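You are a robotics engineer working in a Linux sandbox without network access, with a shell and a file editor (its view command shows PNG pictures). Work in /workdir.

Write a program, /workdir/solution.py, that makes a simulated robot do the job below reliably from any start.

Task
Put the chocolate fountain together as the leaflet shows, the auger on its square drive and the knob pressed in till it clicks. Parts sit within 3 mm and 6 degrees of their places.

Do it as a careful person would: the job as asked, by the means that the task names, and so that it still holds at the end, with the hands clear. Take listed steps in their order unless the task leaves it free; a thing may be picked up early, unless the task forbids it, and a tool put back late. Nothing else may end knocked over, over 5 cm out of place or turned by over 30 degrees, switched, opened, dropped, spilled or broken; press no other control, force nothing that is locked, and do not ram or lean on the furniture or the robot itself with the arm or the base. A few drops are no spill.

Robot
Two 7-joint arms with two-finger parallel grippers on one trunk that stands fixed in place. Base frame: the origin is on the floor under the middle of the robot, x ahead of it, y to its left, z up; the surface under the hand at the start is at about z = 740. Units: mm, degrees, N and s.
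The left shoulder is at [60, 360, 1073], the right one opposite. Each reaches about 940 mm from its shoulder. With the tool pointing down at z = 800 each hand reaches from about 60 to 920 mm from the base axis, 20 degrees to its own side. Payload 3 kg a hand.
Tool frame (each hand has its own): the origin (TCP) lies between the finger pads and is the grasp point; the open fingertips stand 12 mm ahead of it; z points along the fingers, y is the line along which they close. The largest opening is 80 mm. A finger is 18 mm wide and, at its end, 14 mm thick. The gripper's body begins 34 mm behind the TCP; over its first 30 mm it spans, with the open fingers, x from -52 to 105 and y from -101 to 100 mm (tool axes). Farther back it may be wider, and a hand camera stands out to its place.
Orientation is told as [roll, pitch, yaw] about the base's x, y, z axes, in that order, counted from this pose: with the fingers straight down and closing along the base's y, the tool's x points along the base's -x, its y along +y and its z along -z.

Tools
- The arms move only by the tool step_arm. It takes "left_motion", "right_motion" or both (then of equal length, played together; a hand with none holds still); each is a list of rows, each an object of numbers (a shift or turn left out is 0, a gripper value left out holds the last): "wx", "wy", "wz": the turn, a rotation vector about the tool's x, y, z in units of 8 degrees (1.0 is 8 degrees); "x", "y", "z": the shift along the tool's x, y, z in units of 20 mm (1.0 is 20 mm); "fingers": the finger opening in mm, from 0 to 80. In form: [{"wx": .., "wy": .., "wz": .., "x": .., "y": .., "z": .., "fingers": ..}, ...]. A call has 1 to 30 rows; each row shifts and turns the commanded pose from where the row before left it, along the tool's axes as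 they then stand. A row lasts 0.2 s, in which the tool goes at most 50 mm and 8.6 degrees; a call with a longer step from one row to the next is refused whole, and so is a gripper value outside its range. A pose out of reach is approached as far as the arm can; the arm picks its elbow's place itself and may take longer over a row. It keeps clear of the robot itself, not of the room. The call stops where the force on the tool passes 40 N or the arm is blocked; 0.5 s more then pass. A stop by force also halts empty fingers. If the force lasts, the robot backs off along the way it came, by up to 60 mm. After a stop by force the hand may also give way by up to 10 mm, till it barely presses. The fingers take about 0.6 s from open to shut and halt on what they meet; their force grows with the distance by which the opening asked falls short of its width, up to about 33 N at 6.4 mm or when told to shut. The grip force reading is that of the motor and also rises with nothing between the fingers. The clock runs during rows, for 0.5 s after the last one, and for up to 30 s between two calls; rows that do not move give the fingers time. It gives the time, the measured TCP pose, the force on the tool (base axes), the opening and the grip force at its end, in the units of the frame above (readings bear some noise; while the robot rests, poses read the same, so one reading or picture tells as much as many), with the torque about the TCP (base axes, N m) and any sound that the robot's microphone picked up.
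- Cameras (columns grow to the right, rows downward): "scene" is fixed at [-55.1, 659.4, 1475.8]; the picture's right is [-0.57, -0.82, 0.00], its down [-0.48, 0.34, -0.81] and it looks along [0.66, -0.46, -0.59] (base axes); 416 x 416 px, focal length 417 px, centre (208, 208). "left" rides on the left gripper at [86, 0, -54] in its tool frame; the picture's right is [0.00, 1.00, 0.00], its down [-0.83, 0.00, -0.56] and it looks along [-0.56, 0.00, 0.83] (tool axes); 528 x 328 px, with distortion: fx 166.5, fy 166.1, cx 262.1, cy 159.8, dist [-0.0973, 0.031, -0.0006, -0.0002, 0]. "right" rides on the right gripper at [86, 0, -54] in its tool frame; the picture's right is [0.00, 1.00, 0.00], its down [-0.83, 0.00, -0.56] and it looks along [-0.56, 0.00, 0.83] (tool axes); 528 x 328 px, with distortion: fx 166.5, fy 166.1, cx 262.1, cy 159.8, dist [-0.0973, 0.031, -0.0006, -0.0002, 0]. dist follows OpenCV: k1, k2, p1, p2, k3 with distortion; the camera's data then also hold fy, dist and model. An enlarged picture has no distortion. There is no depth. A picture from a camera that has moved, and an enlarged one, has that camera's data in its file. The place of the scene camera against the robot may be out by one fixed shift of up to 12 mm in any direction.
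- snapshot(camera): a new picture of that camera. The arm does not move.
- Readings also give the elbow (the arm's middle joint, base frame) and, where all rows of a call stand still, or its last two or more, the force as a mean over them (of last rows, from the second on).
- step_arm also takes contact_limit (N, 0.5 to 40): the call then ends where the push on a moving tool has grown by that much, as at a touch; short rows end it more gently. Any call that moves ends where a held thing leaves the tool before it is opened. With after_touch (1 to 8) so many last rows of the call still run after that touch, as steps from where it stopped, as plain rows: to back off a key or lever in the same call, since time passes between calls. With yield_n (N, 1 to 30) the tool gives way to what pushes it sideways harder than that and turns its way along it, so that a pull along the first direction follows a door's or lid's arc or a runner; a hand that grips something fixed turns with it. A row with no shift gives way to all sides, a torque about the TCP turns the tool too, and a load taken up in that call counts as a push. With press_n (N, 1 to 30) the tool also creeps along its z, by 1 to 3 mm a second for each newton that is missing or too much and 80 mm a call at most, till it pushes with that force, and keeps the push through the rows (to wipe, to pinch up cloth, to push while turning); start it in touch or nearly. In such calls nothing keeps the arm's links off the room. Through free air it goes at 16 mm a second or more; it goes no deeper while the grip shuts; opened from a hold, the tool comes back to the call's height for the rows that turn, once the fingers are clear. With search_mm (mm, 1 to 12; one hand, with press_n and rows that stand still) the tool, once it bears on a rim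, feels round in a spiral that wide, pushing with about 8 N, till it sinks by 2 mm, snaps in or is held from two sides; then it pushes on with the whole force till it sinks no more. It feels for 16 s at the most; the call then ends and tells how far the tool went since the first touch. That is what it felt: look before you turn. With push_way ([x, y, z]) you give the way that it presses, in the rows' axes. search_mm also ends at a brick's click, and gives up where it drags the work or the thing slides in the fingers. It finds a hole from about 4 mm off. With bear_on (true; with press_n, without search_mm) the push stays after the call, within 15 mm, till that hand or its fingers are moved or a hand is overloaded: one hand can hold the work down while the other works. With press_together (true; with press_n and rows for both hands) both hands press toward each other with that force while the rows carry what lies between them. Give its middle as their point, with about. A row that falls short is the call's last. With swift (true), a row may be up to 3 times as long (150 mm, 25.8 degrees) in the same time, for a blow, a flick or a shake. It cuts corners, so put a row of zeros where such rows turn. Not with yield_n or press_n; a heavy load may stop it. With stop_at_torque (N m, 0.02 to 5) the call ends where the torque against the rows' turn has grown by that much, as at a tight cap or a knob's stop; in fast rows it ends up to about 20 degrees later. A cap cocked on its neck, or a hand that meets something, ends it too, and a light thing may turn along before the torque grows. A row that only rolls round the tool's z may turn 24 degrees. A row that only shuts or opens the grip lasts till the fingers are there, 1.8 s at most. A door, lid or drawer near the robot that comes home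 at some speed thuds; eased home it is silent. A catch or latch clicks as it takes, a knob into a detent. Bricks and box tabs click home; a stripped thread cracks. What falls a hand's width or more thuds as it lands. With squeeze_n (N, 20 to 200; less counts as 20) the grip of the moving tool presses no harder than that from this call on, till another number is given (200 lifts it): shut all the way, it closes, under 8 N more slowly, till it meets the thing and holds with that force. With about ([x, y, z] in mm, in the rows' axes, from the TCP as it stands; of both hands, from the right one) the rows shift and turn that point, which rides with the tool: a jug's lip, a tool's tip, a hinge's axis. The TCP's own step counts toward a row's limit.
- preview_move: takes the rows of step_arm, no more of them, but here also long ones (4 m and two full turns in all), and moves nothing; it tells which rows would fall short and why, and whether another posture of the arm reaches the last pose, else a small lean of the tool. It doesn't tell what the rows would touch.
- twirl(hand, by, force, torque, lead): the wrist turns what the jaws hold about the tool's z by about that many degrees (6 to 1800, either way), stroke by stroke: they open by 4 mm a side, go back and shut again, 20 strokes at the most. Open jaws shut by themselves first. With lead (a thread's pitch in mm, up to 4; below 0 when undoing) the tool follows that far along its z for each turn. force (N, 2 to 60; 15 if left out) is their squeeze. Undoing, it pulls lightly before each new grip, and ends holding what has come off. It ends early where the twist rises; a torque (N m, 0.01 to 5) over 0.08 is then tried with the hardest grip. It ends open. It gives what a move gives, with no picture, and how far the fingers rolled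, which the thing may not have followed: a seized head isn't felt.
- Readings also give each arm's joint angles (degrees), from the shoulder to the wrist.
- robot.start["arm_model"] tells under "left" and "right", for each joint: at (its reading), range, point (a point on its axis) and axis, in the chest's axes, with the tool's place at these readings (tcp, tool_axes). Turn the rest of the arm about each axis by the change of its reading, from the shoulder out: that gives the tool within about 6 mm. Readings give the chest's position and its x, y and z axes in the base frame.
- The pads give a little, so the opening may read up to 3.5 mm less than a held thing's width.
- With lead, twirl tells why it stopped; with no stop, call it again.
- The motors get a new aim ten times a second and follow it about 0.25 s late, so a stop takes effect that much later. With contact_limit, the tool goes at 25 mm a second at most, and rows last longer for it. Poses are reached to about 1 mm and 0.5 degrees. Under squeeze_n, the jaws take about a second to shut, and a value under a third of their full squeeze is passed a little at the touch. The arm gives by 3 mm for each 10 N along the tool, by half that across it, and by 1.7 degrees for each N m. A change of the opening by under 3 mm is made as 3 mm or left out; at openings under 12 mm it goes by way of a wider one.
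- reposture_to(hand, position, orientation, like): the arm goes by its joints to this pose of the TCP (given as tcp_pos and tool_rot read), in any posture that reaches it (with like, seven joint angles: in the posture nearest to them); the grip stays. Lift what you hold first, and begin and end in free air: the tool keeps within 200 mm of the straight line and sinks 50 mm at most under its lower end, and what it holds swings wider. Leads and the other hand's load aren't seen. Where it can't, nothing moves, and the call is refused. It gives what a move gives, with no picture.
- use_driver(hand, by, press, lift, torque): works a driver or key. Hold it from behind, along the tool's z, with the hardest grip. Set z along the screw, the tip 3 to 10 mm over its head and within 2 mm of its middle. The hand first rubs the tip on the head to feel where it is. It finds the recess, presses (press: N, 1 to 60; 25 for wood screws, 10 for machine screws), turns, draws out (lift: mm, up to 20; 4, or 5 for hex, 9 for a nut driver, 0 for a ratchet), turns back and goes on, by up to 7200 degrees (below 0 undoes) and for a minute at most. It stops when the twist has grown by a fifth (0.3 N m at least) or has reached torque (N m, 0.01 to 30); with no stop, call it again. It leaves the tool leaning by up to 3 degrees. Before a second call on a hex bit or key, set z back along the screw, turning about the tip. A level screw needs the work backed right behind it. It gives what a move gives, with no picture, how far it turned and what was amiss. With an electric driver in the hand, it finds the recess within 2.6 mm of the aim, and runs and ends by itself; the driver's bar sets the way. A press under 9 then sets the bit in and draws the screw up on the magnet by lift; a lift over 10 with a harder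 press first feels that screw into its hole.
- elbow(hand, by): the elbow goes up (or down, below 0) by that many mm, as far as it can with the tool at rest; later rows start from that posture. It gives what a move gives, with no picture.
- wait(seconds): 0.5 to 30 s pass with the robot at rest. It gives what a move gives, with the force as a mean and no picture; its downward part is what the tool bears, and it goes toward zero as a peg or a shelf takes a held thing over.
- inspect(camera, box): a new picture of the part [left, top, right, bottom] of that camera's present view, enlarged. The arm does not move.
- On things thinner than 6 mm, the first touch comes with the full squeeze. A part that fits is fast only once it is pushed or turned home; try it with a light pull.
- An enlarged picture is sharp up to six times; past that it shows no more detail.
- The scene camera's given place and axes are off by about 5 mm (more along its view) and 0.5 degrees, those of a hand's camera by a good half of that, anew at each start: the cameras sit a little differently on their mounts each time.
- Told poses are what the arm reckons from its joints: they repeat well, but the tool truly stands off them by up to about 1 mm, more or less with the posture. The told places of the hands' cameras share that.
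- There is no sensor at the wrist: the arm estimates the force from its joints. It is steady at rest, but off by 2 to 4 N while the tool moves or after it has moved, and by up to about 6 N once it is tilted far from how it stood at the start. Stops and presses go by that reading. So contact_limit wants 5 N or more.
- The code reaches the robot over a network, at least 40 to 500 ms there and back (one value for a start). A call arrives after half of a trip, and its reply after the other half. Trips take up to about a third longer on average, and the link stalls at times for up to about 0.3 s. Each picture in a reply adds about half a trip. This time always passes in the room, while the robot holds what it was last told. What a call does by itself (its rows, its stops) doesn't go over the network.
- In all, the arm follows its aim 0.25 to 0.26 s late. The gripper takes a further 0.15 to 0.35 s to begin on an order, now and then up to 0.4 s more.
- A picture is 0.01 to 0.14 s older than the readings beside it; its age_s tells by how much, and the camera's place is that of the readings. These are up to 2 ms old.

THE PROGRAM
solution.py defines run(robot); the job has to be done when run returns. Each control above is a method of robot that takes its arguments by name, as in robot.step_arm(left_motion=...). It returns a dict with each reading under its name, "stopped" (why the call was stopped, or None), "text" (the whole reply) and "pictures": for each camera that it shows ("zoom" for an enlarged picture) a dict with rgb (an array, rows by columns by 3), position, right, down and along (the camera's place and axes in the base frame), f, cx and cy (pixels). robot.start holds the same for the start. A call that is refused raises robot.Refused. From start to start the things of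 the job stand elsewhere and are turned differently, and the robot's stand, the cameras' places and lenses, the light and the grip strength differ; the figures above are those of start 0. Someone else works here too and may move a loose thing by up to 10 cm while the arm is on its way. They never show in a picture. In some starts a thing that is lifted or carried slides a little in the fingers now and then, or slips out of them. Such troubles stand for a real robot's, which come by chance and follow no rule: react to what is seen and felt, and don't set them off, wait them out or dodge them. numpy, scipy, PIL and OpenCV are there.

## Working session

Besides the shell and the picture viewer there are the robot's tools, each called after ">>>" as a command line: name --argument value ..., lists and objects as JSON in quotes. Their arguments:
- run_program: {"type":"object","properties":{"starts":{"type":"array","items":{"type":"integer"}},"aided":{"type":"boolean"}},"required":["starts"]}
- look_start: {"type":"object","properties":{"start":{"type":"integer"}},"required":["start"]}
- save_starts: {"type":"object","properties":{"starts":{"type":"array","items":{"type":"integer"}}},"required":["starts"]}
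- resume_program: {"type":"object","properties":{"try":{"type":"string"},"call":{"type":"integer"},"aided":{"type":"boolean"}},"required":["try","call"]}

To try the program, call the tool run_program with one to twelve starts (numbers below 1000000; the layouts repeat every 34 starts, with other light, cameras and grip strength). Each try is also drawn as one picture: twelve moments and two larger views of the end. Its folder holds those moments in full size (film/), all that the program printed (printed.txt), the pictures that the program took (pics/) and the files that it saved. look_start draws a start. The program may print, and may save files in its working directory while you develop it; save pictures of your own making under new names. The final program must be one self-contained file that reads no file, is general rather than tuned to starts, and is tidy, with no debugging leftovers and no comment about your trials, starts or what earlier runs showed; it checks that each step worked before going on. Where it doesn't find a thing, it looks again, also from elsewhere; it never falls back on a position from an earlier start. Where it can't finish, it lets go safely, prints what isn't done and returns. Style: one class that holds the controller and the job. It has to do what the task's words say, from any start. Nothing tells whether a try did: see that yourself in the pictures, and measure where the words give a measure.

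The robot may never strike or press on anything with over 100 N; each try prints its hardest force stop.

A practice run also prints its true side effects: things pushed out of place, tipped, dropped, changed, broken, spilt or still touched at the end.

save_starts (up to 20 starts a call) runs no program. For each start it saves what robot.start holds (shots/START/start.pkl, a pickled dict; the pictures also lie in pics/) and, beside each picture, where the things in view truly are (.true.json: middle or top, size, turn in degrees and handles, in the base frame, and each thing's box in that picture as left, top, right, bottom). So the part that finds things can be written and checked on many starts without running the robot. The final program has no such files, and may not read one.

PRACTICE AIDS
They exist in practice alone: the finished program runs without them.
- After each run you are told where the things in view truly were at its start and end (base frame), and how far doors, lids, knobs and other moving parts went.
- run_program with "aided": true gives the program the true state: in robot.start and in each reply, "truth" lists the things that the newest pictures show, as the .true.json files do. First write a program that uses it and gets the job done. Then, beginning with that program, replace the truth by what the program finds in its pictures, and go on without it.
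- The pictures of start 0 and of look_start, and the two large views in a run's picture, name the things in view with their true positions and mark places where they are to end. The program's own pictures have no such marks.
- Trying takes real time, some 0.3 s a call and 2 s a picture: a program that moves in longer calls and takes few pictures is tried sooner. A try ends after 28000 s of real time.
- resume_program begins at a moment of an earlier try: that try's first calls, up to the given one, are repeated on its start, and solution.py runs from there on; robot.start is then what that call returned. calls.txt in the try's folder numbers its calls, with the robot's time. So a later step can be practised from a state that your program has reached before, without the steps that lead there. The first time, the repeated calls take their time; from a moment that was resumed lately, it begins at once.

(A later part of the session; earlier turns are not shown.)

```bash
cd /workdir; cat src/b_geom.py; cat src/d_mot.py
```

```text
    # ---- solids and free room ----

    def field(self, name, kind):
        """Signed distance from a thing's profile, on a grid of radius and height."""
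        if (name, kind) not in self.fields:
            corners = np.array(SHAPES[name].get(kind, SHAPES[name]["profile"]), float) + [0, PAD]
            width, height = ((corners.max(0) + PAD) / CELL).astype(int)
            solid = np.zeros((height, width), np.uint8)
            cv2.fillPoly(solid, [np.round(corners / CELL).astype(np.int32)], 1)
            outside, inside = (cv2.distanceTransform(m, cv2.DIST_L2, 5) for m in (1 - solid, solid))
            self.fields[name, kind] = (outside - np.maximum(inside - 1, 0)) * CELL
        return self.fields[name, kind]

    def distance(self, name, frame, points, kind="profile"):
        x, y, z = np.moveaxis(local(frame, points), -1, 0)
        if name == "leaflet":
            front = z * np.sin(LEAFLET_LEAN) - x * np.cos(LEAFLET_LEAN)
            return np.maximum.reduce([front, np.abs(y) - LEAFLET_HALF, z - LEAFLET_TOP])
        radius = np.maximum(abs(x), abs(y)) if SHAPES[name].get("square") else np.hypot(x, y)
        field = self.field(name, kind)
        rows = np.clip((z + PAD) / CELL + 0.5, 0, field.shape[0] - 1).astype(int)
        return field[rows, np.minimum(radius / CELL + 0.5, field.shape[1] - 1).astype(int)]

    @staticmethod
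    def hand_balls(opening):
        """The gripper and wrist as balls (x, y, z, radius) in the tool frame."""
        half, grid = opening / 2, itertools.product
        balls = [(x, s * (half + y), z, 4) for x, s, y, z in grid((-5, 0, 5), (-1, 1), (4, 10), (8, 2, -4))]
        balls += [(x, s * (half + y), z, 7) for x, s, (y, z) in grid((-4, 4), (-1, 1), ((14, -13), (19, -25)))]
        balls += [(x, y, -44, 10) for x, y in grid((-10, 0, 10), np.linspace(-92, 92, 17))]
        balls += [(0, y, z, 23) for y, z in grid(np.linspace(-82, 82, 7), (-64, -86))]
        balls += [(-38, 0, -64, 19), (-38, 0, -85, 19), (93, 0, -63, 19), (68, 0, -75, 10), (45, 0, -85, 10),
                  (0, 0, -137, 48), (-45, 45, -130, 26), (-45, -45, -130, 26), (0, 0, -195, 56), (0, 0, -245, 52)]
        return np.array(balls, float)

    @staticmethod
    def part_balls(name, grip):
        corners = np.array(SHAPES[name].get("hull", SHAPES[name]["profile"]), float)
        balls = []
        for a, b in zip(corners, np.roll(corners, 1, 0)):
            for radius, z in np.linspace(a, b, int(np.linalg.norm(b - a) / 18) + 1, endpoint=False):
                turn = np.linspace(0, 2 * np.pi, int(radius / 3) + 4, endpoint=False)
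                balls += [(radius * np.cos(t), radius * np.sin(t), z) for t in turn]
        return np.c_[carry(grip, balls), np.zeros(len(balls))]

    def posture(self, hand, poses):
        """Elbow and wrist for each pose, with the elbow up, and whether the joints allow it."""
        poses = np.atleast_2d(poses)
        frames, shoulder = tool_frames(poses), self.shoulder[hand]
        along = frames[:, :3, 2]
        flange = frames[:, :3, 3] - 207 * along
        forearm = unit(flange - shoulder)
        for _ in range(4):
            out = unit(forearm - along * (forearm * along).sum(1, keepdims=True))
            wrist = flange - 88 * out
            span = np.linalg.norm(wrist - shoulder, axis=1, keepdims=True)
            line = (wrist - shoulder) / span
            rise = unit(UP - line * line[:, 2:])
            part = np.clip((span ** 2 + 326.6 ** 2 - 392.8 ** 2) / (2 * span), -326.6, 326.6)
            height = np.sqrt(326.6 ** 2 - part ** 2)
            elbow = shoulder + part * line + height * rise
            dip = np.arctan2(height, span - part) + np.radians(12.1)
            forearm = np.cos(dip) * line - np.sin(dip) * rise
        twist = np.degrees(np.arctan2(-(out * frames[:, :3, 1]).sum(1), -(out * frames[:, :3, 0]).sum(1)))
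        rough = poses[:, 5] - heading(wrist - shoulder)
        twist = SIDE[hand] * (rough + wrap(twist - rough))
        bend = np.degrees(np.arccos(np.clip((forearm * along).sum(1), -1, 1)))
        allowed = (span[:, 0] < 708) & (span[:, 0] > 230) & (twist > -195) & (twist < 100)
        return elbow, wrist, allowed & (bend > 12) & (bend < 150)

    def arm_balls(self, hand, poses, opening):
        elbow, wrist, allowed = self.posture(hand, poses)
        frames, tool = tool_frames(poses), self.hand_balls(opening)
        centres = np.einsum("nij,kj->nki", frames[:, :3, :3], tool[:, :3]) + frames[:, None, :3, 3]
        share = np.linspace(0, 1, 9)[None, :, None]
        forearm = wrist[:, None] * (1 - share) + elbow[:, None] * share
        return np.hstack([centres, forearm]), np.r_[tool[:, 3], np.full(9, 68.0)], allowed

    def room(self, hand, poses, opening=OPEN, load=None, skip=(), floor=0.0):
        """The least gap that arm and load (name, grip) leave over these poses; far below 0 out of reach.

        The things in skip are left out, and the gap to the table counts as larger by floor.
        """
        poses = np.atleast_2d(poses)
        centres, radii, allowed = self.arm_balls(hand, poses, opening)
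        if not allowed.all():
            return -1000.0
        other = self.other(hand)
        far_centres, far_radii, _ = self.arm_balls(other, self.pose(other), OPEN)
        big, far_big = radii > 15, far_radii > 15
        apart = np.linalg.norm(centres[:, big, None] - far_centres[0, far_big], axis=-1)
        gaps = [(apart - radii[big, None] - far_radii[far_big]).min() - 25]
        if load:
            frames, balls = tool_frames(poses), self.part_balls(*load)
            extra = np.einsum("nij,kj->nki", frames[:, :3, :3], balls[:, :3]) + frames[:, None, :3, 3]
            centres, radii = np.hstack([centres, extra]), np.r_[radii, balls[:, 3]]
        gaps.append((centres[..., 2] - radii).min() - TABLE + floor)
        if "leaflet" in self.place:
            gaps.append(self.place["leaflet"][0, 3] + WALL_BEHIND - (centres[..., 0] + radii).max())
        gaps += [(self.distance(name, frame, centres, "hull") - radii).min()
                 for name, frame in self.place.items() if name not in skip]
        return float(min(gaps))

    @staticmethod
    def other(hand):
        return "left" if hand == "right" else "right"

    @staticmethod
    def path(corners, stride=15.0, turn=6.0):
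        """Poses along straight legs through the corners, the first corner left out."""
        legs = []
        for a, b in zip(corners, corners[1:]):
            count = max(np.linalg.norm(b[:3] - a[:3]) / stride, np.abs(b[3:] - a[3:]).sum() / turn, 1)
            legs.append(np.linspace(a, b, int(np.ceil(count)) + 1)[1:])
        return np.vstack(legs)

    def azimuth(self, hand, point):
        return float(heading(np.asarray(point[:3]) - self.shoulder[hand]))

    def pose_for(self, hand, frame):
        """A tool frame as a pose, its yaw within the turn that this wrist can make."""
        angles = Rotation.from_matrix((frame @ DOWN)[:3, :3]).as_euler("xyz", degrees=True)
        middle = self.azimuth(hand, frame[:3, 3]) - 47 * SIDE[hand]
        return np.r_[frame[:3, 3], angles[:2], middle + wrap(angles[2] - middle)]

    # ---- readings and moves ----

    def pose(self, hand):
        roll, pitch, yaw = self.reading[hand + "_tool_rot"]
        return np.r_[self.reading[hand + "_tcp_pos"], roll, pitch, self.yaw[hand] + wrap(yaw - self.yaw[hand])]

    def tool(self, hand):
        return tool_frame(self.pose(hand))

    def opening(self, hand):
        return self.reading[hand + "_grip_width"]
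```

```bash
cd /workdir; cat src/c_vis.py; cat off.py; cat lay.py; cat t_sweep.py
```

```text
    # ---- pictures ----

    @staticmethod
    def camera_frame(picture):
        u, _, vt = np.linalg.svd(np.stack([picture[axis] for axis in ("right", "down", "along")], 1))
        frame = frame_at(picture["position"])
        frame[:3, :3] = u @ vt
        return frame

    @staticmethod
    def project(view, points):
        x, y, z = np.moveaxis(local(view["frame"], points), -1, 0)
        z = np.maximum(z, 1.0)
        x, y = x / z, y / z
        if view.get("dist") is not None:
            k1, k2, p1, p2, _ = view["dist"]
            square = np.minimum(x * x + y * y, 6.0)
            bulge = 1 + square * (k1 + k2 * square)
            x, y = (x * bulge + 2 * p1 * x * y + p2 * (square + 2 * x * x),
                    y * bulge + 2 * p2 * x * y + p1 * (square + 2 * y * y))
        return np.stack([view["cx"] - 0.5 + view["f"] * x, view["cy"] - 0.5 + view.get("fy", view["f"]) * y], -1)

    def develop(self, hand, picture):
        """A picture with its true camera frame and its colour gradients."""
        told = self.camera_frame(picture)
        view = dict(picture, told=told, frame=told @ self.trim[hand], hand=hand,
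                    tool=self.tool(hand), opening=self.opening(hand))
        view["tone"] = 16 * np.sqrt(picture["rgb"].astype(np.float32) + 4)
        smooth = cv2.GaussianBlur(view["tone"], (0, 0), 1.0)
        view["slope"] = [cv2.Sobel(smooth, cv2.CV_32F, dx, 1 - dx) / 8 for dx in (1, 0)]
        view["noise"] = max(0.8, 3 * float(np.median(np.abs(view["slope"][0]))))
        return view

    def wide_view(self, hand):
        return self.develop(hand, self.robot.snapshot(camera=hand)["pictures"][hand])

    def close_view(self, hand, points, margin):
        """An enlarged picture that holds the points and margin mm around them, or None."""
        lens = dict(self.lens[hand], frame=self.tool(hand) @ self.mount[hand] @ self.trim[hand])
        around = np.vstack([np.eye(3)[:2], -np.eye(3)[:2]]) * margin
        pixels = self.project(lens, (points[:, None] + around).reshape(-1, 3))
        size = np.array(lens["rgb"].shape[1::-1])
        middle = (pixels.min(0) + pixels.max(0)) / 2
        half = np.maximum(np.ptp(pixels, axis=0) / 2 + 2, size / 12)
        low, high = np.clip(middle - half, 0, size).astype(int), np.clip(middle + half, 0, size).astype(int)
        if (high - low).min() < 20:
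            return None
        reply = self.robot.inspect(camera=hand, box=[int(v) for v in (*low, *high)])
        return self.develop(hand, reply["pictures"]["zoom"])

    @staticmethod
    def outline(name, eye):
        """A thing's edges from an eye in its frame: rows of point, tangent, outward step and colour."""
        def edge(points, outward, colour):
            outward, colour = (np.broadcast_to(v, points.shape) for v in (outward, colour))
            return np.hstack([points, unit(np.gradient(points, axis=0)), outward, colour])

        if name == "leaflet":
            slope = np.array([np.tan(LEAFLET_LEAN), 0, 1]) * LEAFLET_TOP
            ends = np.array([[0, -LEAFLET_HALF, 1], [0, LEAFLET_HALF, 1]])
            return np.vstack([edge(np.linspace(*ends, 40), [-1, 0, 0], BRIGHT_IN)] +
                             [edge(np.linspace(end, end + 0.4 * slope, 14), unit(end), BRIGHT_IN) for end in ends])
        shape, edges = SHAPES[name], []
        bearing, away = np.arctan2(eye[1], eye[0]), np.hypot(eye[0], eye[1])

        def spokes(turn):
            return np.stack([np.cos(turn), np.sin(turn), np.zeros_like(turn)], -1)

        for radius, z, colour in shape.get("rings", ()):
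            out = spokes(np.linspace(0, 2 * np.pi, int(np.clip(2.5 * radius, 28, 72)), endpoint=False))
            edges.append(edge(radius * out + z * UP, out, colour))
        for half, z, colour in shape.get("squares", ()):
            for out in spokes(np.arange(4) * np.pi / 2):
                across = np.linspace(-0.85, 0.85, 14)[:, None] * np.cross(UP, out)
                edges.append(edge(half * (out + across) + z * UP, out, colour))
        for radius, low, high, colour in shape.get("walls", ()):
            if away > 1.2 * radius:
                heights = np.linspace(low + 1, high - 1, int(np.clip((high - low) / 1.3, 6, 16)))[:, None]
                for out in spokes(bearing + np.array([-1, 1]) * np.arccos(radius / away)):
                    edges.append(edge(radius * out + heights * UP, out, colour))
        if shape.get("helix"):
            turn = np.radians(np.arange(-2460, 0, 12.0))
            out = spokes(turn)
            flight = edge(10 * out + (134.3 + 15 * turn[:, None] / (2 * np.pi)) * UP, out, ANY)
            edges.append(flight[np.abs(np.cos(turn - bearing)) < 0.6])
        return np.vstack(edges)

    def in_sight(self, view, points, solids):
        """Which points neither the solids nor the hand's own fingers hide."""
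        rays = view["frame"][:3, 3] - points
        steps = np.r_[np.arange(1.2, 30, 1.2), np.arange(30, 260, 3.0)]
        length = np.linalg.norm(rays, axis=1, keepdims=True)
        samples = points[:, None] + rays[:, None] * np.minimum(steps / length, 0.9)[..., None]
        clear = np.ones(len(points), bool)
        for name, frame in solids.items():
            clear &= self.distance(name, frame, samples).min(1) > -0.45
        near = points[:, None] + rays[:, None] * (1 - np.minimum(np.arange(60, 150, 3.0) / length, 1))[..., None]
        x, y, z = np.moveaxis(local(view["tool"], near), -1, 0)
        side = np.abs(y) - view["opening"] / 2
        finger = (np.abs(x) < 11) & (z < 13.5) & (side > np.where(z > -9, -1, 6)) & (side < np.where(z > -9, 16, 28))
        palm = (np.abs(x) < 22) & (z < -33) & (np.abs(y) < 105)
        pixels = self.project(view, points)
        inside = ((pixels > 4) & (pixels < np.array(view["rgb"].shape[1::-1]) - 5)).all(1)
        return clear & inside & ~(finger | palm).any(1)

    def solids(self, view, name, frame):
        """The thing at this frame, with all else that could stand before it."""
        solids = {other: at for other, at in self.place.items() if other != "leaflet"}
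        if view["hand"] in self.held:
            load, grip = self.held[view["hand"]]
            solids[load] = view["tool"] @ grip
        solids[name] = frame
        eye, middle = view["frame"][:2, 3], frame[:2, 3]
        reach = np.linalg.norm(eye - middle) + 170
        return {other: at for other, at in solids.items()
                if np.linalg.norm(at[:2, 3] - eye) + np.linalg.norm(at[:2, 3] - middle) < reach + 90}

    def edges(self, name, frame, view):
        """The visible edge points with pixel, outward normal in the picture and colour."""
        rows = self.outline(name, local(frame, view["frame"][:3, 3]))
        points = carry(frame, rows[:, :3])
        keep = self.in_sight(view, points, self.solids(view, name, frame))
        rows, points = rows[keep], points[keep]
        pixels = self.project(view, points)
        tangent, outward = (self.project(view, points + 0.1 * rows[:, k:k + 3] @ frame[:3, :3].T) - pixels
                            for k in (3, 6))
        normals = unit(tangent[:, ::-1] * [1, -1])
        normals *= np.where((normals * outward).sum(1, keepdims=True) < 0, -1, 1)
        return points, pixels, normals, rows[:, 9:]

    @staticmethod
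    def contrast(view, pixels, normals, colours):
        """How strongly the picture changes across each edge at the pixels (samples, edges, 2)."""
        spots = np.ascontiguousarray(pixels, np.float32)
        dx, dy = (cv2.remap(slope, spots, None, cv2.INTER_LINEAR) for slope in view["slope"])
        nx, ny, colours = (v.astype(np.float32) for v in (normals[:, :1], normals[:, 1:], colours))
        across, along = dx * nx + dy * ny, dx * ny - dy * nx
        strength = np.where(colours.any(1), (across * colours).sum(-1), np.sqrt((across ** 2).mean(-1)))
        return np.maximum(strength - 0.7 * np.sqrt((along ** 2).mean(-1)), 0)

    def scan(self, name, views, frame, shifts):
        """How well the thing's edges match at each shift of the frame, from 0 to 1."""
        total, count = np.zeros(len(shifts)), 0
        for view in views:
            points, _, normals, colours = self.edges(name, frame, view)
            keep = slice(None, None, 1 + len(points) // 110)
            if len(points):
                pixels = self.project(view, points[keep] + shifts[:, None])
                strength = self.contrast(view, pixels, normals[keep], colours[keep])
                total += (strength / (strength + 3 * view["noise"])).sum(1)
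                count += strength.shape[1]
        return total / max(count, 25)

    def refine(self, name, views, frame, freedom, pivot=None):
        """Draw the frame onto the edges; gives it with the share of edge points that were met.

        freedom is how far it may be off, along and about the axes of the frame pivot.
        """
        pivot = frame_at(frame[:3, 3]) if pivot is None else pivot
        first, change, quality = frame, np.zeros(6), 0.0
        for window in (5.0, 3.5, 2.5, 2.5, 2.5):
            slopes, misses, met, count = [], [], 0, 0
            for view in views:
                points, pixels, normals, colours = self.edges(name, frame, view)
                if not len(points):
                    continue
                pull = np.stack([((self.project(view, points + 0.1 * axis) - pixels) * normals).sum(1) * 10
                                 for axis in pivot[:3, :3].T], 1)
                scale = max(1.0, 0.25 * float(np.median(np.linalg.norm(pull, axis=1))))
                steps = np.linspace(-window, window, 41) * scale
                strength = self.contrast(view, pixels + steps[:, None, None] * normals, normals, colours)
                peak = (strength >= np.roll(strength, 1, 0)) & (strength > np.roll(strength, -1, 0))
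                peak[[0, -1]] = False
                worth = peak * strength * np.exp(-(steps[:, None] / (window * scale)) ** 2)
                found = worth.max(0) > view["noise"]
                miss = steps[worth.argmax(0)]
                rows = np.hstack([pull, np.radians(np.cross(local(pivot, points), pull))])
                slopes.append(rows[found] / scale)
                misses.append(miss[found] / scale)
                met += (found & (np.abs(miss) < 1.1 * scale)).sum()
                count += len(points)
            if sum(map(len, misses)) < 12:
                return first, 0.0
            slopes, misses = np.vstack(slopes), np.concatenate(misses)
            prior, step = np.diag(1 / np.square(freedom)), np.zeros(6)
            for _ in range(6):
                weight = 40 / len(misses) / (1 + ((misses - slopes @ step) / (0.3 * window)) ** 2) ** 2
                step = np.linalg.solve(slopes.T @ (weight[:, None] * slopes) + prior,
                                       slopes.T @ (weight * misses) - prior @ change)
            change += step
            frame = pivot @ frame_at(change[:3], *change[:2:-1]) @ np.linalg.inv(pivot) @ first
            quality = met / max(count, 40)
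        return frame, quality

    def seek(self, name, views, frames, reach, freedom, axes=None, pivot=None):
        """The best fit within reach of any of the frames, searching along two axes (x and y if None)."""
        view, axes = views[0], np.eye(3)[:2] if axes is None else axes
        middle = carry(frames[0], self.outline(name, UP)[:, :3].mean(0))
        stride = max(2.2 * np.linalg.norm(middle - view["frame"][:3, 3]) / view["f"], reach / 28)
        line = np.arange(-(reach // stride), reach // stride + 1) * stride
        shifts = np.array(list(itertools.product(line, line))) @ axes
        trials = []
        for frame in frames:
            score = self.scan(name, views, frame, shifts)
            trials.append((score.max(), shifted(frame, shifts[score.argmax()])))
        trials.sort(key=lambda trial: -trial[0])
        fits = [self.refine(name, views, frame, freedom, pivot) for _, frame in trials[:4]]
        return max(fits, key=lambda fit: fit[1])

    def sweep(self, name, view):
        """Places on the table where a wide picture shows the thing's marks, best first, with scores."""
        shape, cell = SHAPES[name], 2.0
        xs = np.arange(250, 1120, cell)
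        ys = view["frame"][1, 3] + np.arange(-400, 400, cell)
        grid = np.stack(np.meshgrid(xs, ys, indexing="ij"), -1)
        total = np.zeros(grid.shape[:2], np.float32)
        for radius, z, colour in shape["marks"]:
            pixels = self.project(view, np.dstack([grid, np.full(total.shape, TABLE + z)])).astype(np.float32)
            plane = cv2.remap(view["tone"], pixels, None, cv2.INTER_LINEAR, borderMode=cv2.BORDER_REPLICATE)
            blur = shape.get("blur", 1.5)
            plane = cv2.GaussianBlur(plane @ np.float32(colour if any(colour) else DARK_IN), (0, 0), blur / cell)
            dx, dy = (cv2.Sobel(plane, cv2.CV_32F, 1 - k, k) / 8 for k in (1, 0))
            for turn in np.linspace(0, 2 * np.pi, 24, endpoint=False):
                c, s = np.float32([np.cos(turn), np.sin(turn)])
                across = dx * c + dy * s if any(colour) else np.abs(dx * c + dy * s)
                strength = np.maximum(across - 0.5 * np.abs(dx * s - dy * c), 0)
                slide = np.float32([[1, 0, -radius * s / cell], [0, 1, -radius * c / cell]])
                total += cv2.warpAffine(strength / (strength + 3), slide, total.shape[::-1])
        total /= 24 * len(shape["marks"])
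        peaks = np.argwhere((total == cv2.dilate(total, np.ones((21, 21), np.uint8))) & (total > 0.15))
        return sorted(((float(total[i, j]), np.r_[grid[i, j], TABLE]) for i, j in peaks), key=lambda p: -p[0])

import numpy as np,cv2,json,glob,pickle,types,time,os
np.set_printoptions(suppress=True,linewidth=170,precision=2)
src=''.join(open(f).read() for f in sorted(glob.glob('/workdir/src/*.py')))
exec(compile(src,'src','exec'))
from lay import layout
def loadpic(f):
    p=json.load(open(f[:-4]+'.json')); p={k:(np.array(v,float) if isinstance(v,list) else v) for k,v in p.items()}
    p['rgb']=cv2.imread(f)[:,:,::-1].copy(); return p
def ctl(i=0):
    return Fountain(types.SimpleNamespace(start=pickle.load(open(f'/workdir/shots/{i}/start.pkl','rb'))))
def mkview(c,f,hand,opening=80):
    v=c.develop(hand,loadpic(f)); v['tool']=v['told']@np.linalg.inv(c.mount[hand]); v['opening']=opening; return v
def overlay(c,name,frame,v,scale=2,gain=1):
    im=cv2.resize(np.clip(v['rgb'][:,:,::-1]*float(gain),0,255).astype(np.uint8),None,fx=scale,fy=scale,interpolation=cv2.INTER_CUBIC)
    for u in (c.edges(name,frame,v)[1]+.5)*scale-.5: cv2.circle(im,(int(round(u[0])),int(round(u[1]))),1,(0,255,0),-1)
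    return im
import json,numpy as np,glob
NAMES={'fountain base':'base','fountain basin':'basin','auger':'auger','fountain column':'column','large fountain tier':'large tier','middle fountain tier':'middle tier','small fountain tier':'small tier','fountain crown':'crown','crown knob':'knob','auger stand':'auger stand','knob stand':'knob stand','leaflet':'leaflet','chocolate drops tub':'tub'}
def layout(i):
    T={}
    for c in ['scene','left','right']:
        for x in json.load(open(f'/workdir/shots/{i}/pics/000_{c}.true.json'))['things']: T[NAMES[x['name']]]=x
    for f in glob.glob(f'/workdir/runs/*_start{i}/truth.json'):
        for x in json.load(open(f)).values(): T[NAMES[x['name']]]=x
    return T
if __name__=='__main__':
    for i in range(25):
        T=layout(i)
        print(i,' '.join(f"{k[:2]+k[-2:]}({v['centre'][0]:.0f},{v['centre'][1]:.0f})" for k,v in T.items() if k in('column','middle tier','small tier','crown','knob stand','auger','leaflet','tub')))
    print(layout(9)['tub'])
from off import *
import sys
res={}
for i in range(1,13):
    c=ctl(i); T=layout(i)
    V=[mkview(c,f,f.split('_')[-1][:-4]) for f in sorted(glob.glob(f'runs/009_start{i}/pics/00[1-9]*.png'))]
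    t=time.time()
    for n in SHAPES:
        if 'marks' not in SHAPES[n] or n not in T: continue
        ce=np.array(T[n]['centre'][:2]); out=[]
        for v in V:
            if abs(v['frame'][1,3]-ce[1])>280: continue
            pk=[(s,p) for s,p in c.sweep(n,v) if abs(p[1]-v['frame'][1,3])<300 and 380<p[0]<1050]
            r=[(k,s,np.linalg.norm(p[:2]-ce)) for k,(s,p) in enumerate(pk) if np.linalg.norm(p[:2]-ce)<15]
            wrong=[s for s,p in pk if np.linalg.norm(p[:2]-ce)>=15]+[0]
            out.append(f"{r[0][1]*100:.0f}/{wrong[0]*100:.0f}#{r[0][0]}e{r[0][2]:.0f}" if r else '--')
        res.setdefault(n,[]).append(' '.join(out))
for n,r in res.items(): print(n,'|'.join(r))
print(time.time()-t)
```

View /workdir/start0/pics/000_scene.png

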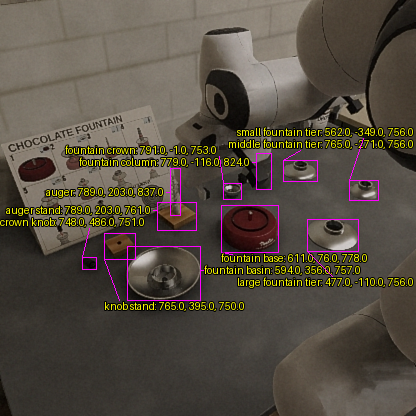

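```bash
cd /workdir; cat lib0.py; cat mk.sh; cat mont.py; cat e4.py; ls runs; ls runs/009_start1/pics; cat layouts.txt | head -40
```

```text
import numpy as np, cv2, time, pickle
from scipy.spatial.transform import Rotation as Rot
R0=np.diag([-1.,1.,-1.])
def rot(roll=0,pitch=0,yaw=0):
    return Rot.from_euler('xyz',[roll,pitch,yaw],degrees=True).as_matrix()@R0
class C:
    def __init__(s,robot):
        s.r=robot; s.last=robot.start
    def pose(s,h):
        return np.array(s.last[h+'_tcp_pos'],float), rot(*s.last[h+'_tool_rot'])
    def rows(s,h,p,R,step=45,ang=8,fingers=None):
        p0,Ra=s.pose(h)
        rv=Rot.from_matrix(Ra.T@R).as_rotvec(degrees=True)
        d=np.array(p,float)-p0
        n=int(max(1,np.ceil(np.linalg.norm(d)/step),np.ceil(np.linalg.norm(rv)/ang)))
        out=[];Rc=Ra
        for i in range(n):
            t=Rc.T@d/n/20; w=rv/n/8
            row=dict(x=t[0],y=t[1],z=t[2],wx=w[0],wy=w[1],wz=w[2])
            row={k:float(v) for k,v in row.items()}
            if fingers is not None: row['fingers']=fingers
            out.append(row); Rc=Rc@Rot.from_rotvec(rv/n,degrees=True).as_matrix()
        return out
    def move(s,h,p,R,step=45,fingers=None,**kw):
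        rows=s.rows(h,p,R,step,fingers=fingers)
        for i in range(0,len(rows),30):
            s.last=s.r.step_arm(**{h+'_motion':rows[i:i+30]},**kw)
            if s.last['stopped']: break
        q,Rq=s.pose(h)
        print(h,'->',np.round(p,1),'err',np.round(q-p,1),np.round(Rot.from_matrix(Rq@R.T).as_rotvec(degrees=True),1),s.last['stopped'],'F',s.last[h+'_ft_force'],'w',s.last[h+'_grip_width'],list(s.last['pictures']),'t',s.last['clock'])
        return s.last
    def proj(s,pic,P):
        d=np.atleast_2d(P)-pic['position']
        x=d@pic['right'];y=d@pic['down'];z=d@pic['along']
        x=x/z;y=y/z
        if 'dist' in pic:
            k1,k2,p1,p2,k3=pic['dist'];r2=x*x+y*y;k=1+k1*r2+k2*r2*r2+k3*r2**3
            x,y=x*k+2*p1*x*y+p2*(r2+2*x*x),y*k+p1*(r2+2*y*y)+2*p2*x*y
        return np.stack([pic['cx']+pic['f']*x,pic['cy']+pic.get('fy',pic['f'])*y],1)
    def zoom(s,h,P,half,pic=None):
        pic=pic or s.last['pictures'][h]
        u,v=s.proj(pic,np.array(P,float))[0]
        z=(np.array(P)-pic['position'])@pic['along']
        r=half*pic['f']/z
        return s.r.inspect(camera=h,box=[max(0,int(u-r)),max(0,int(v-r)),min(528,int(u+r)),min(328,int(v+r))])
    def cam_to(s,h,campos,R):
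        p=np.array(campos,float)-R@np.array([86,0,-54.])
        s.move(h,p,R)
        r=s.r.snapshot(camera=h); return r['pictures'][h]
#!/bin/bash
cat lib0.py $1 > solution.py
import sys,cv2,numpy as np,glob,os
# usage: mont.py out cols scale rot files...
out,cols,scale,rot=sys.argv[1],int(sys.argv[2]),float(sys.argv[3]),int(sys.argv[4])
ims=[]
for f in sys.argv[5:]:
    im=cv2.imread(f)
    if rot: im=im[::-1,::-1].copy()
    im=cv2.resize(im,None,fx=scale,fy=scale,interpolation=cv2.INTER_CUBIC if scale>1 else cv2.INTER_AREA)
    cv2.putText(im,os.path.basename(f)[:-4],(3,14),0,0.5,(0,255,255),1)
    ims.append(im)
H=max(i.shape[0] for i in ims);W=max(i.shape[1] for i in ims)
ims=[cv2.copyMakeBorder(i,0,H-i.shape[0],0,W-i.shape[1],0) for i in ims]
while len(ims)%cols: ims.append(np.zeros_like(ims[0]))
cv2.imwrite(out,np.vstack([np.hstack(ims[i:i+cols]) for i in range(0,len(ims),cols)]))
def run(robot):
    c=C(robot)
    T={}
    def both(pl,pr,R):
        a=c.rows('left',pl,R);b=c.rows('right',pr,R)
        n=max(len(a),len(b))+1
        c.last=robot.step_arm(left_motion=a+[{}]*(n-len(a)),right_motion=b+[{}]*(n-len(b)))
        for h in ('left','right'):
            r=robot.snapshot(camera=h)
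            for t in r['truth']: T[t['name']]=t
    both([640,400,1050],[640,-130,1050],rot(0,12,0))
    both([640,150,1050],[640,-380,1050],rot(0,12,0))
    import json
    json.dump(T,open('truth.json','w'))
002_start1
005_start0
006_start0
007_start0
008_start0
009_start1
009_start10
009_start11
009_start12
009_start2
009_start3
009_start4
009_start5
009_start6
009_start7
009_start8
009_start9
000_left.json
000_left.png
000_right.json
000_right.png
000_scene.json
000_scene.png
002_left.json
002_left.png
003_right.json
003_right.png
006_left.json
006_left.png
007_right.json
007_right.png
0 [481.3, 261.9, 1045.4] [608.0, -146.9, 1024.7] [-0.1, 0.0, 1072.9] [ -55.1  659.4 1475.8]
     fountain base [611.0, 76.0, 778.0] [156.0, 156.0, 77.0] -92.0 0 [740.0, 817.0]
     fountain basin [594.0, 356.0, 757.0] [176.0, 176.0, 34.0] 166.0 0 [740.0, 774.0]
     auger [789.0, 203.0, 837.0] [20.0, 20.0, 150.0] -83.0 0 [762.0, 912.0]
     fountain column [779.0, -116.0, 824.0] [51.0, 51.0, 168.0] -67.0 0 [740.0, 908.0]
     large fountain tier [477.0, -110.0, 756.0] [136.0, 136.0, 32.0] 92.0 0 [740.0, 772.0]
     middle fountain tier [765.0, -271.0, 756.0] [112.0, 112.0, 32.0] -149.0 0 [740.0, 772.0]
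     small fountain tier [562.0, -349.0, 756.0] [88.0, 88.0, 32.0] 20.0 0 [740.0, 772.0]
     fountain crown [791.0, -1.0, 753.0] [56.0, 56.0, 27.0] 52.0 0 [740.0, 767.0]
     crown knob [748.0, 486.0, 751.0] [22.0, 22.0, 39.0] -163.0 90 [740.0, 762.0]
     auger stand [789.0, 203.0, 761.0] [80.0, 80.0, 42.0] -83.0 0 [740.0, 782.0]
     knob stand [765.0, 395.0, 750.0] [60.0, 60.0, 20.0] -90.0 0 [740.0, 760.0]
1 [589.2, 145.6, 1044.0] [581.0, -284.0, 1000.2] [-0.0, -0.1, 1073.1] [ 219.7 1132.9 1296.7]
     fountain base [651.0, -120.0, 778.0] [156.0, 156.0, 77.0] -92.0 0 [740.0, 817.0]
     fountain basin [467.0, 127.0, 757.0] [176.0, 176.0, 34.0] -21.0 0 [740.0, 774.0]
     auger [750.0, 35.0, 837.0] [20.0, 20.0, 150.0] -77.0 0 [762.0, 912.0]
     fountain column [803.0, -180.0, 824.0] [51.0, 51.0, 168.0] -80.0 0 [740.0, 908.0]
     large fountain tier [455.0, -237.0, 756.0] [136.0, 136.0, 32.0] 63.0 0 [740.0, 772.0]
     middle fountain tier [925.0, -291.0, 756.0] [112.0, 112.0, 32.0] -123.0 0 [740.0, 772.0]
     small fountain tier [682.0, -442.0, 756.0] [88.0, 88.0, 32.0] 105.0 0 [740.0, 772.0]
     fountain crown [655.0, 163.0, 753.0] [56.0, 56.0, 27.0] -15.0 0 [740.0, 767.0]
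     crown knob [782.0, 340.0, 751.0] [22.0, 22.0, 39.0] -126.0 90 [740.0, 762.0]
     auger stand [750.0, 35.0, 761.0] [80.0, 80.0, 42.0] -77.0 0 [740.0, 782.0]
     knob stand [727.0, 299.0, 750.0] [60.0, 60.0, 20.0] -103.0 0 [740.0, 760.0]
     leaflet [949.0, 183.0, 873.0] [420.0, 193.0, 265.0] -89.0 0 [740.0, 1005.0]
2 [476.5, 229.5, 1007.1] [526.4, -184.1, 1099.4] [-0.1, 0.1, 1073.1] [  63.2 1108.2 2132.5]
     fountain base [534.0, 6.0, 778.0] [156.0, 156.0, 77.0] 90.0 0 [740.0, 817.0]
     fountain basin [602.0, 213.0, 757.0] [176.0, 176.0, 34.0] -80.0 0 [740.0, 774.0]
     auger [761.0, 181.0, 837.0] [20.0, 20.0, 150.0] -93.0 0 [762.0, 912.0]
     fountain column [872.0, -72.0, 824.0] [51.0, 51.0, 168.0] -10.0 0 [740.0, 908.0]
     large fountain tier [615.0, -175.0, 756.0] [136.0, 136.0, 32.0] -95.0 0 [740.0, 772.0]
     middle fountain tier [843.0, -218.0, 756.0] [112.0, 112.0, 32.0] 122.0 0 [740.0, 772.0]
     small fountain tier [682.0, -333.0, 756.0] [88.0, 88.0, 32.0] -154.0 0 [740.0, 772.0]
     fountain crown [677.0, 370.0, 753.0] [56.0, 56.0, 27.0] 86.0 0 [740.0, 767.0]
     crown knob [785.0, 268.0, 751.0] [22.0, 22.0, 39.0] -74.0 90 [740.0, 762.0]
     auger stand [761.0, 181.0, 761.0] [80.0, 80.0, 42.0] -93.0 0 [740.0, 782.0]
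     knob stand [765.0, 345.0, 750.0] [60.0, 60.0, 20.0] -90.0 0 [740.0, 760.0]
3 [637.9, 180.9, 1106.9] [566.8, -345.4, 1018.8] [0.1, 0.0, 1073.0] [ 355.8  665.9 1527.9]
     fountain base [672.0, -72.0, 778.0] [156.0, 156.0, 77.0] -86.0 0 [740.0, 817.0]
     fountain basin [542.0, 156.0, 757.0] [176.0, 176.0, 34.0] 169.0 0 [740.0, 774.0]
```

```bash
cd /workdir; python3 mont.py /tmp/m.png 2 1.4 1 runs/009_start2/pics/00[2-7]*.png; python3 mont.py /tmp/m2.png 3 0.9 1 runs/007_start0/pics/0{04,09,13,18,24,27,30,33,54,69,77,87}*.png
```

```text
(no output)
```

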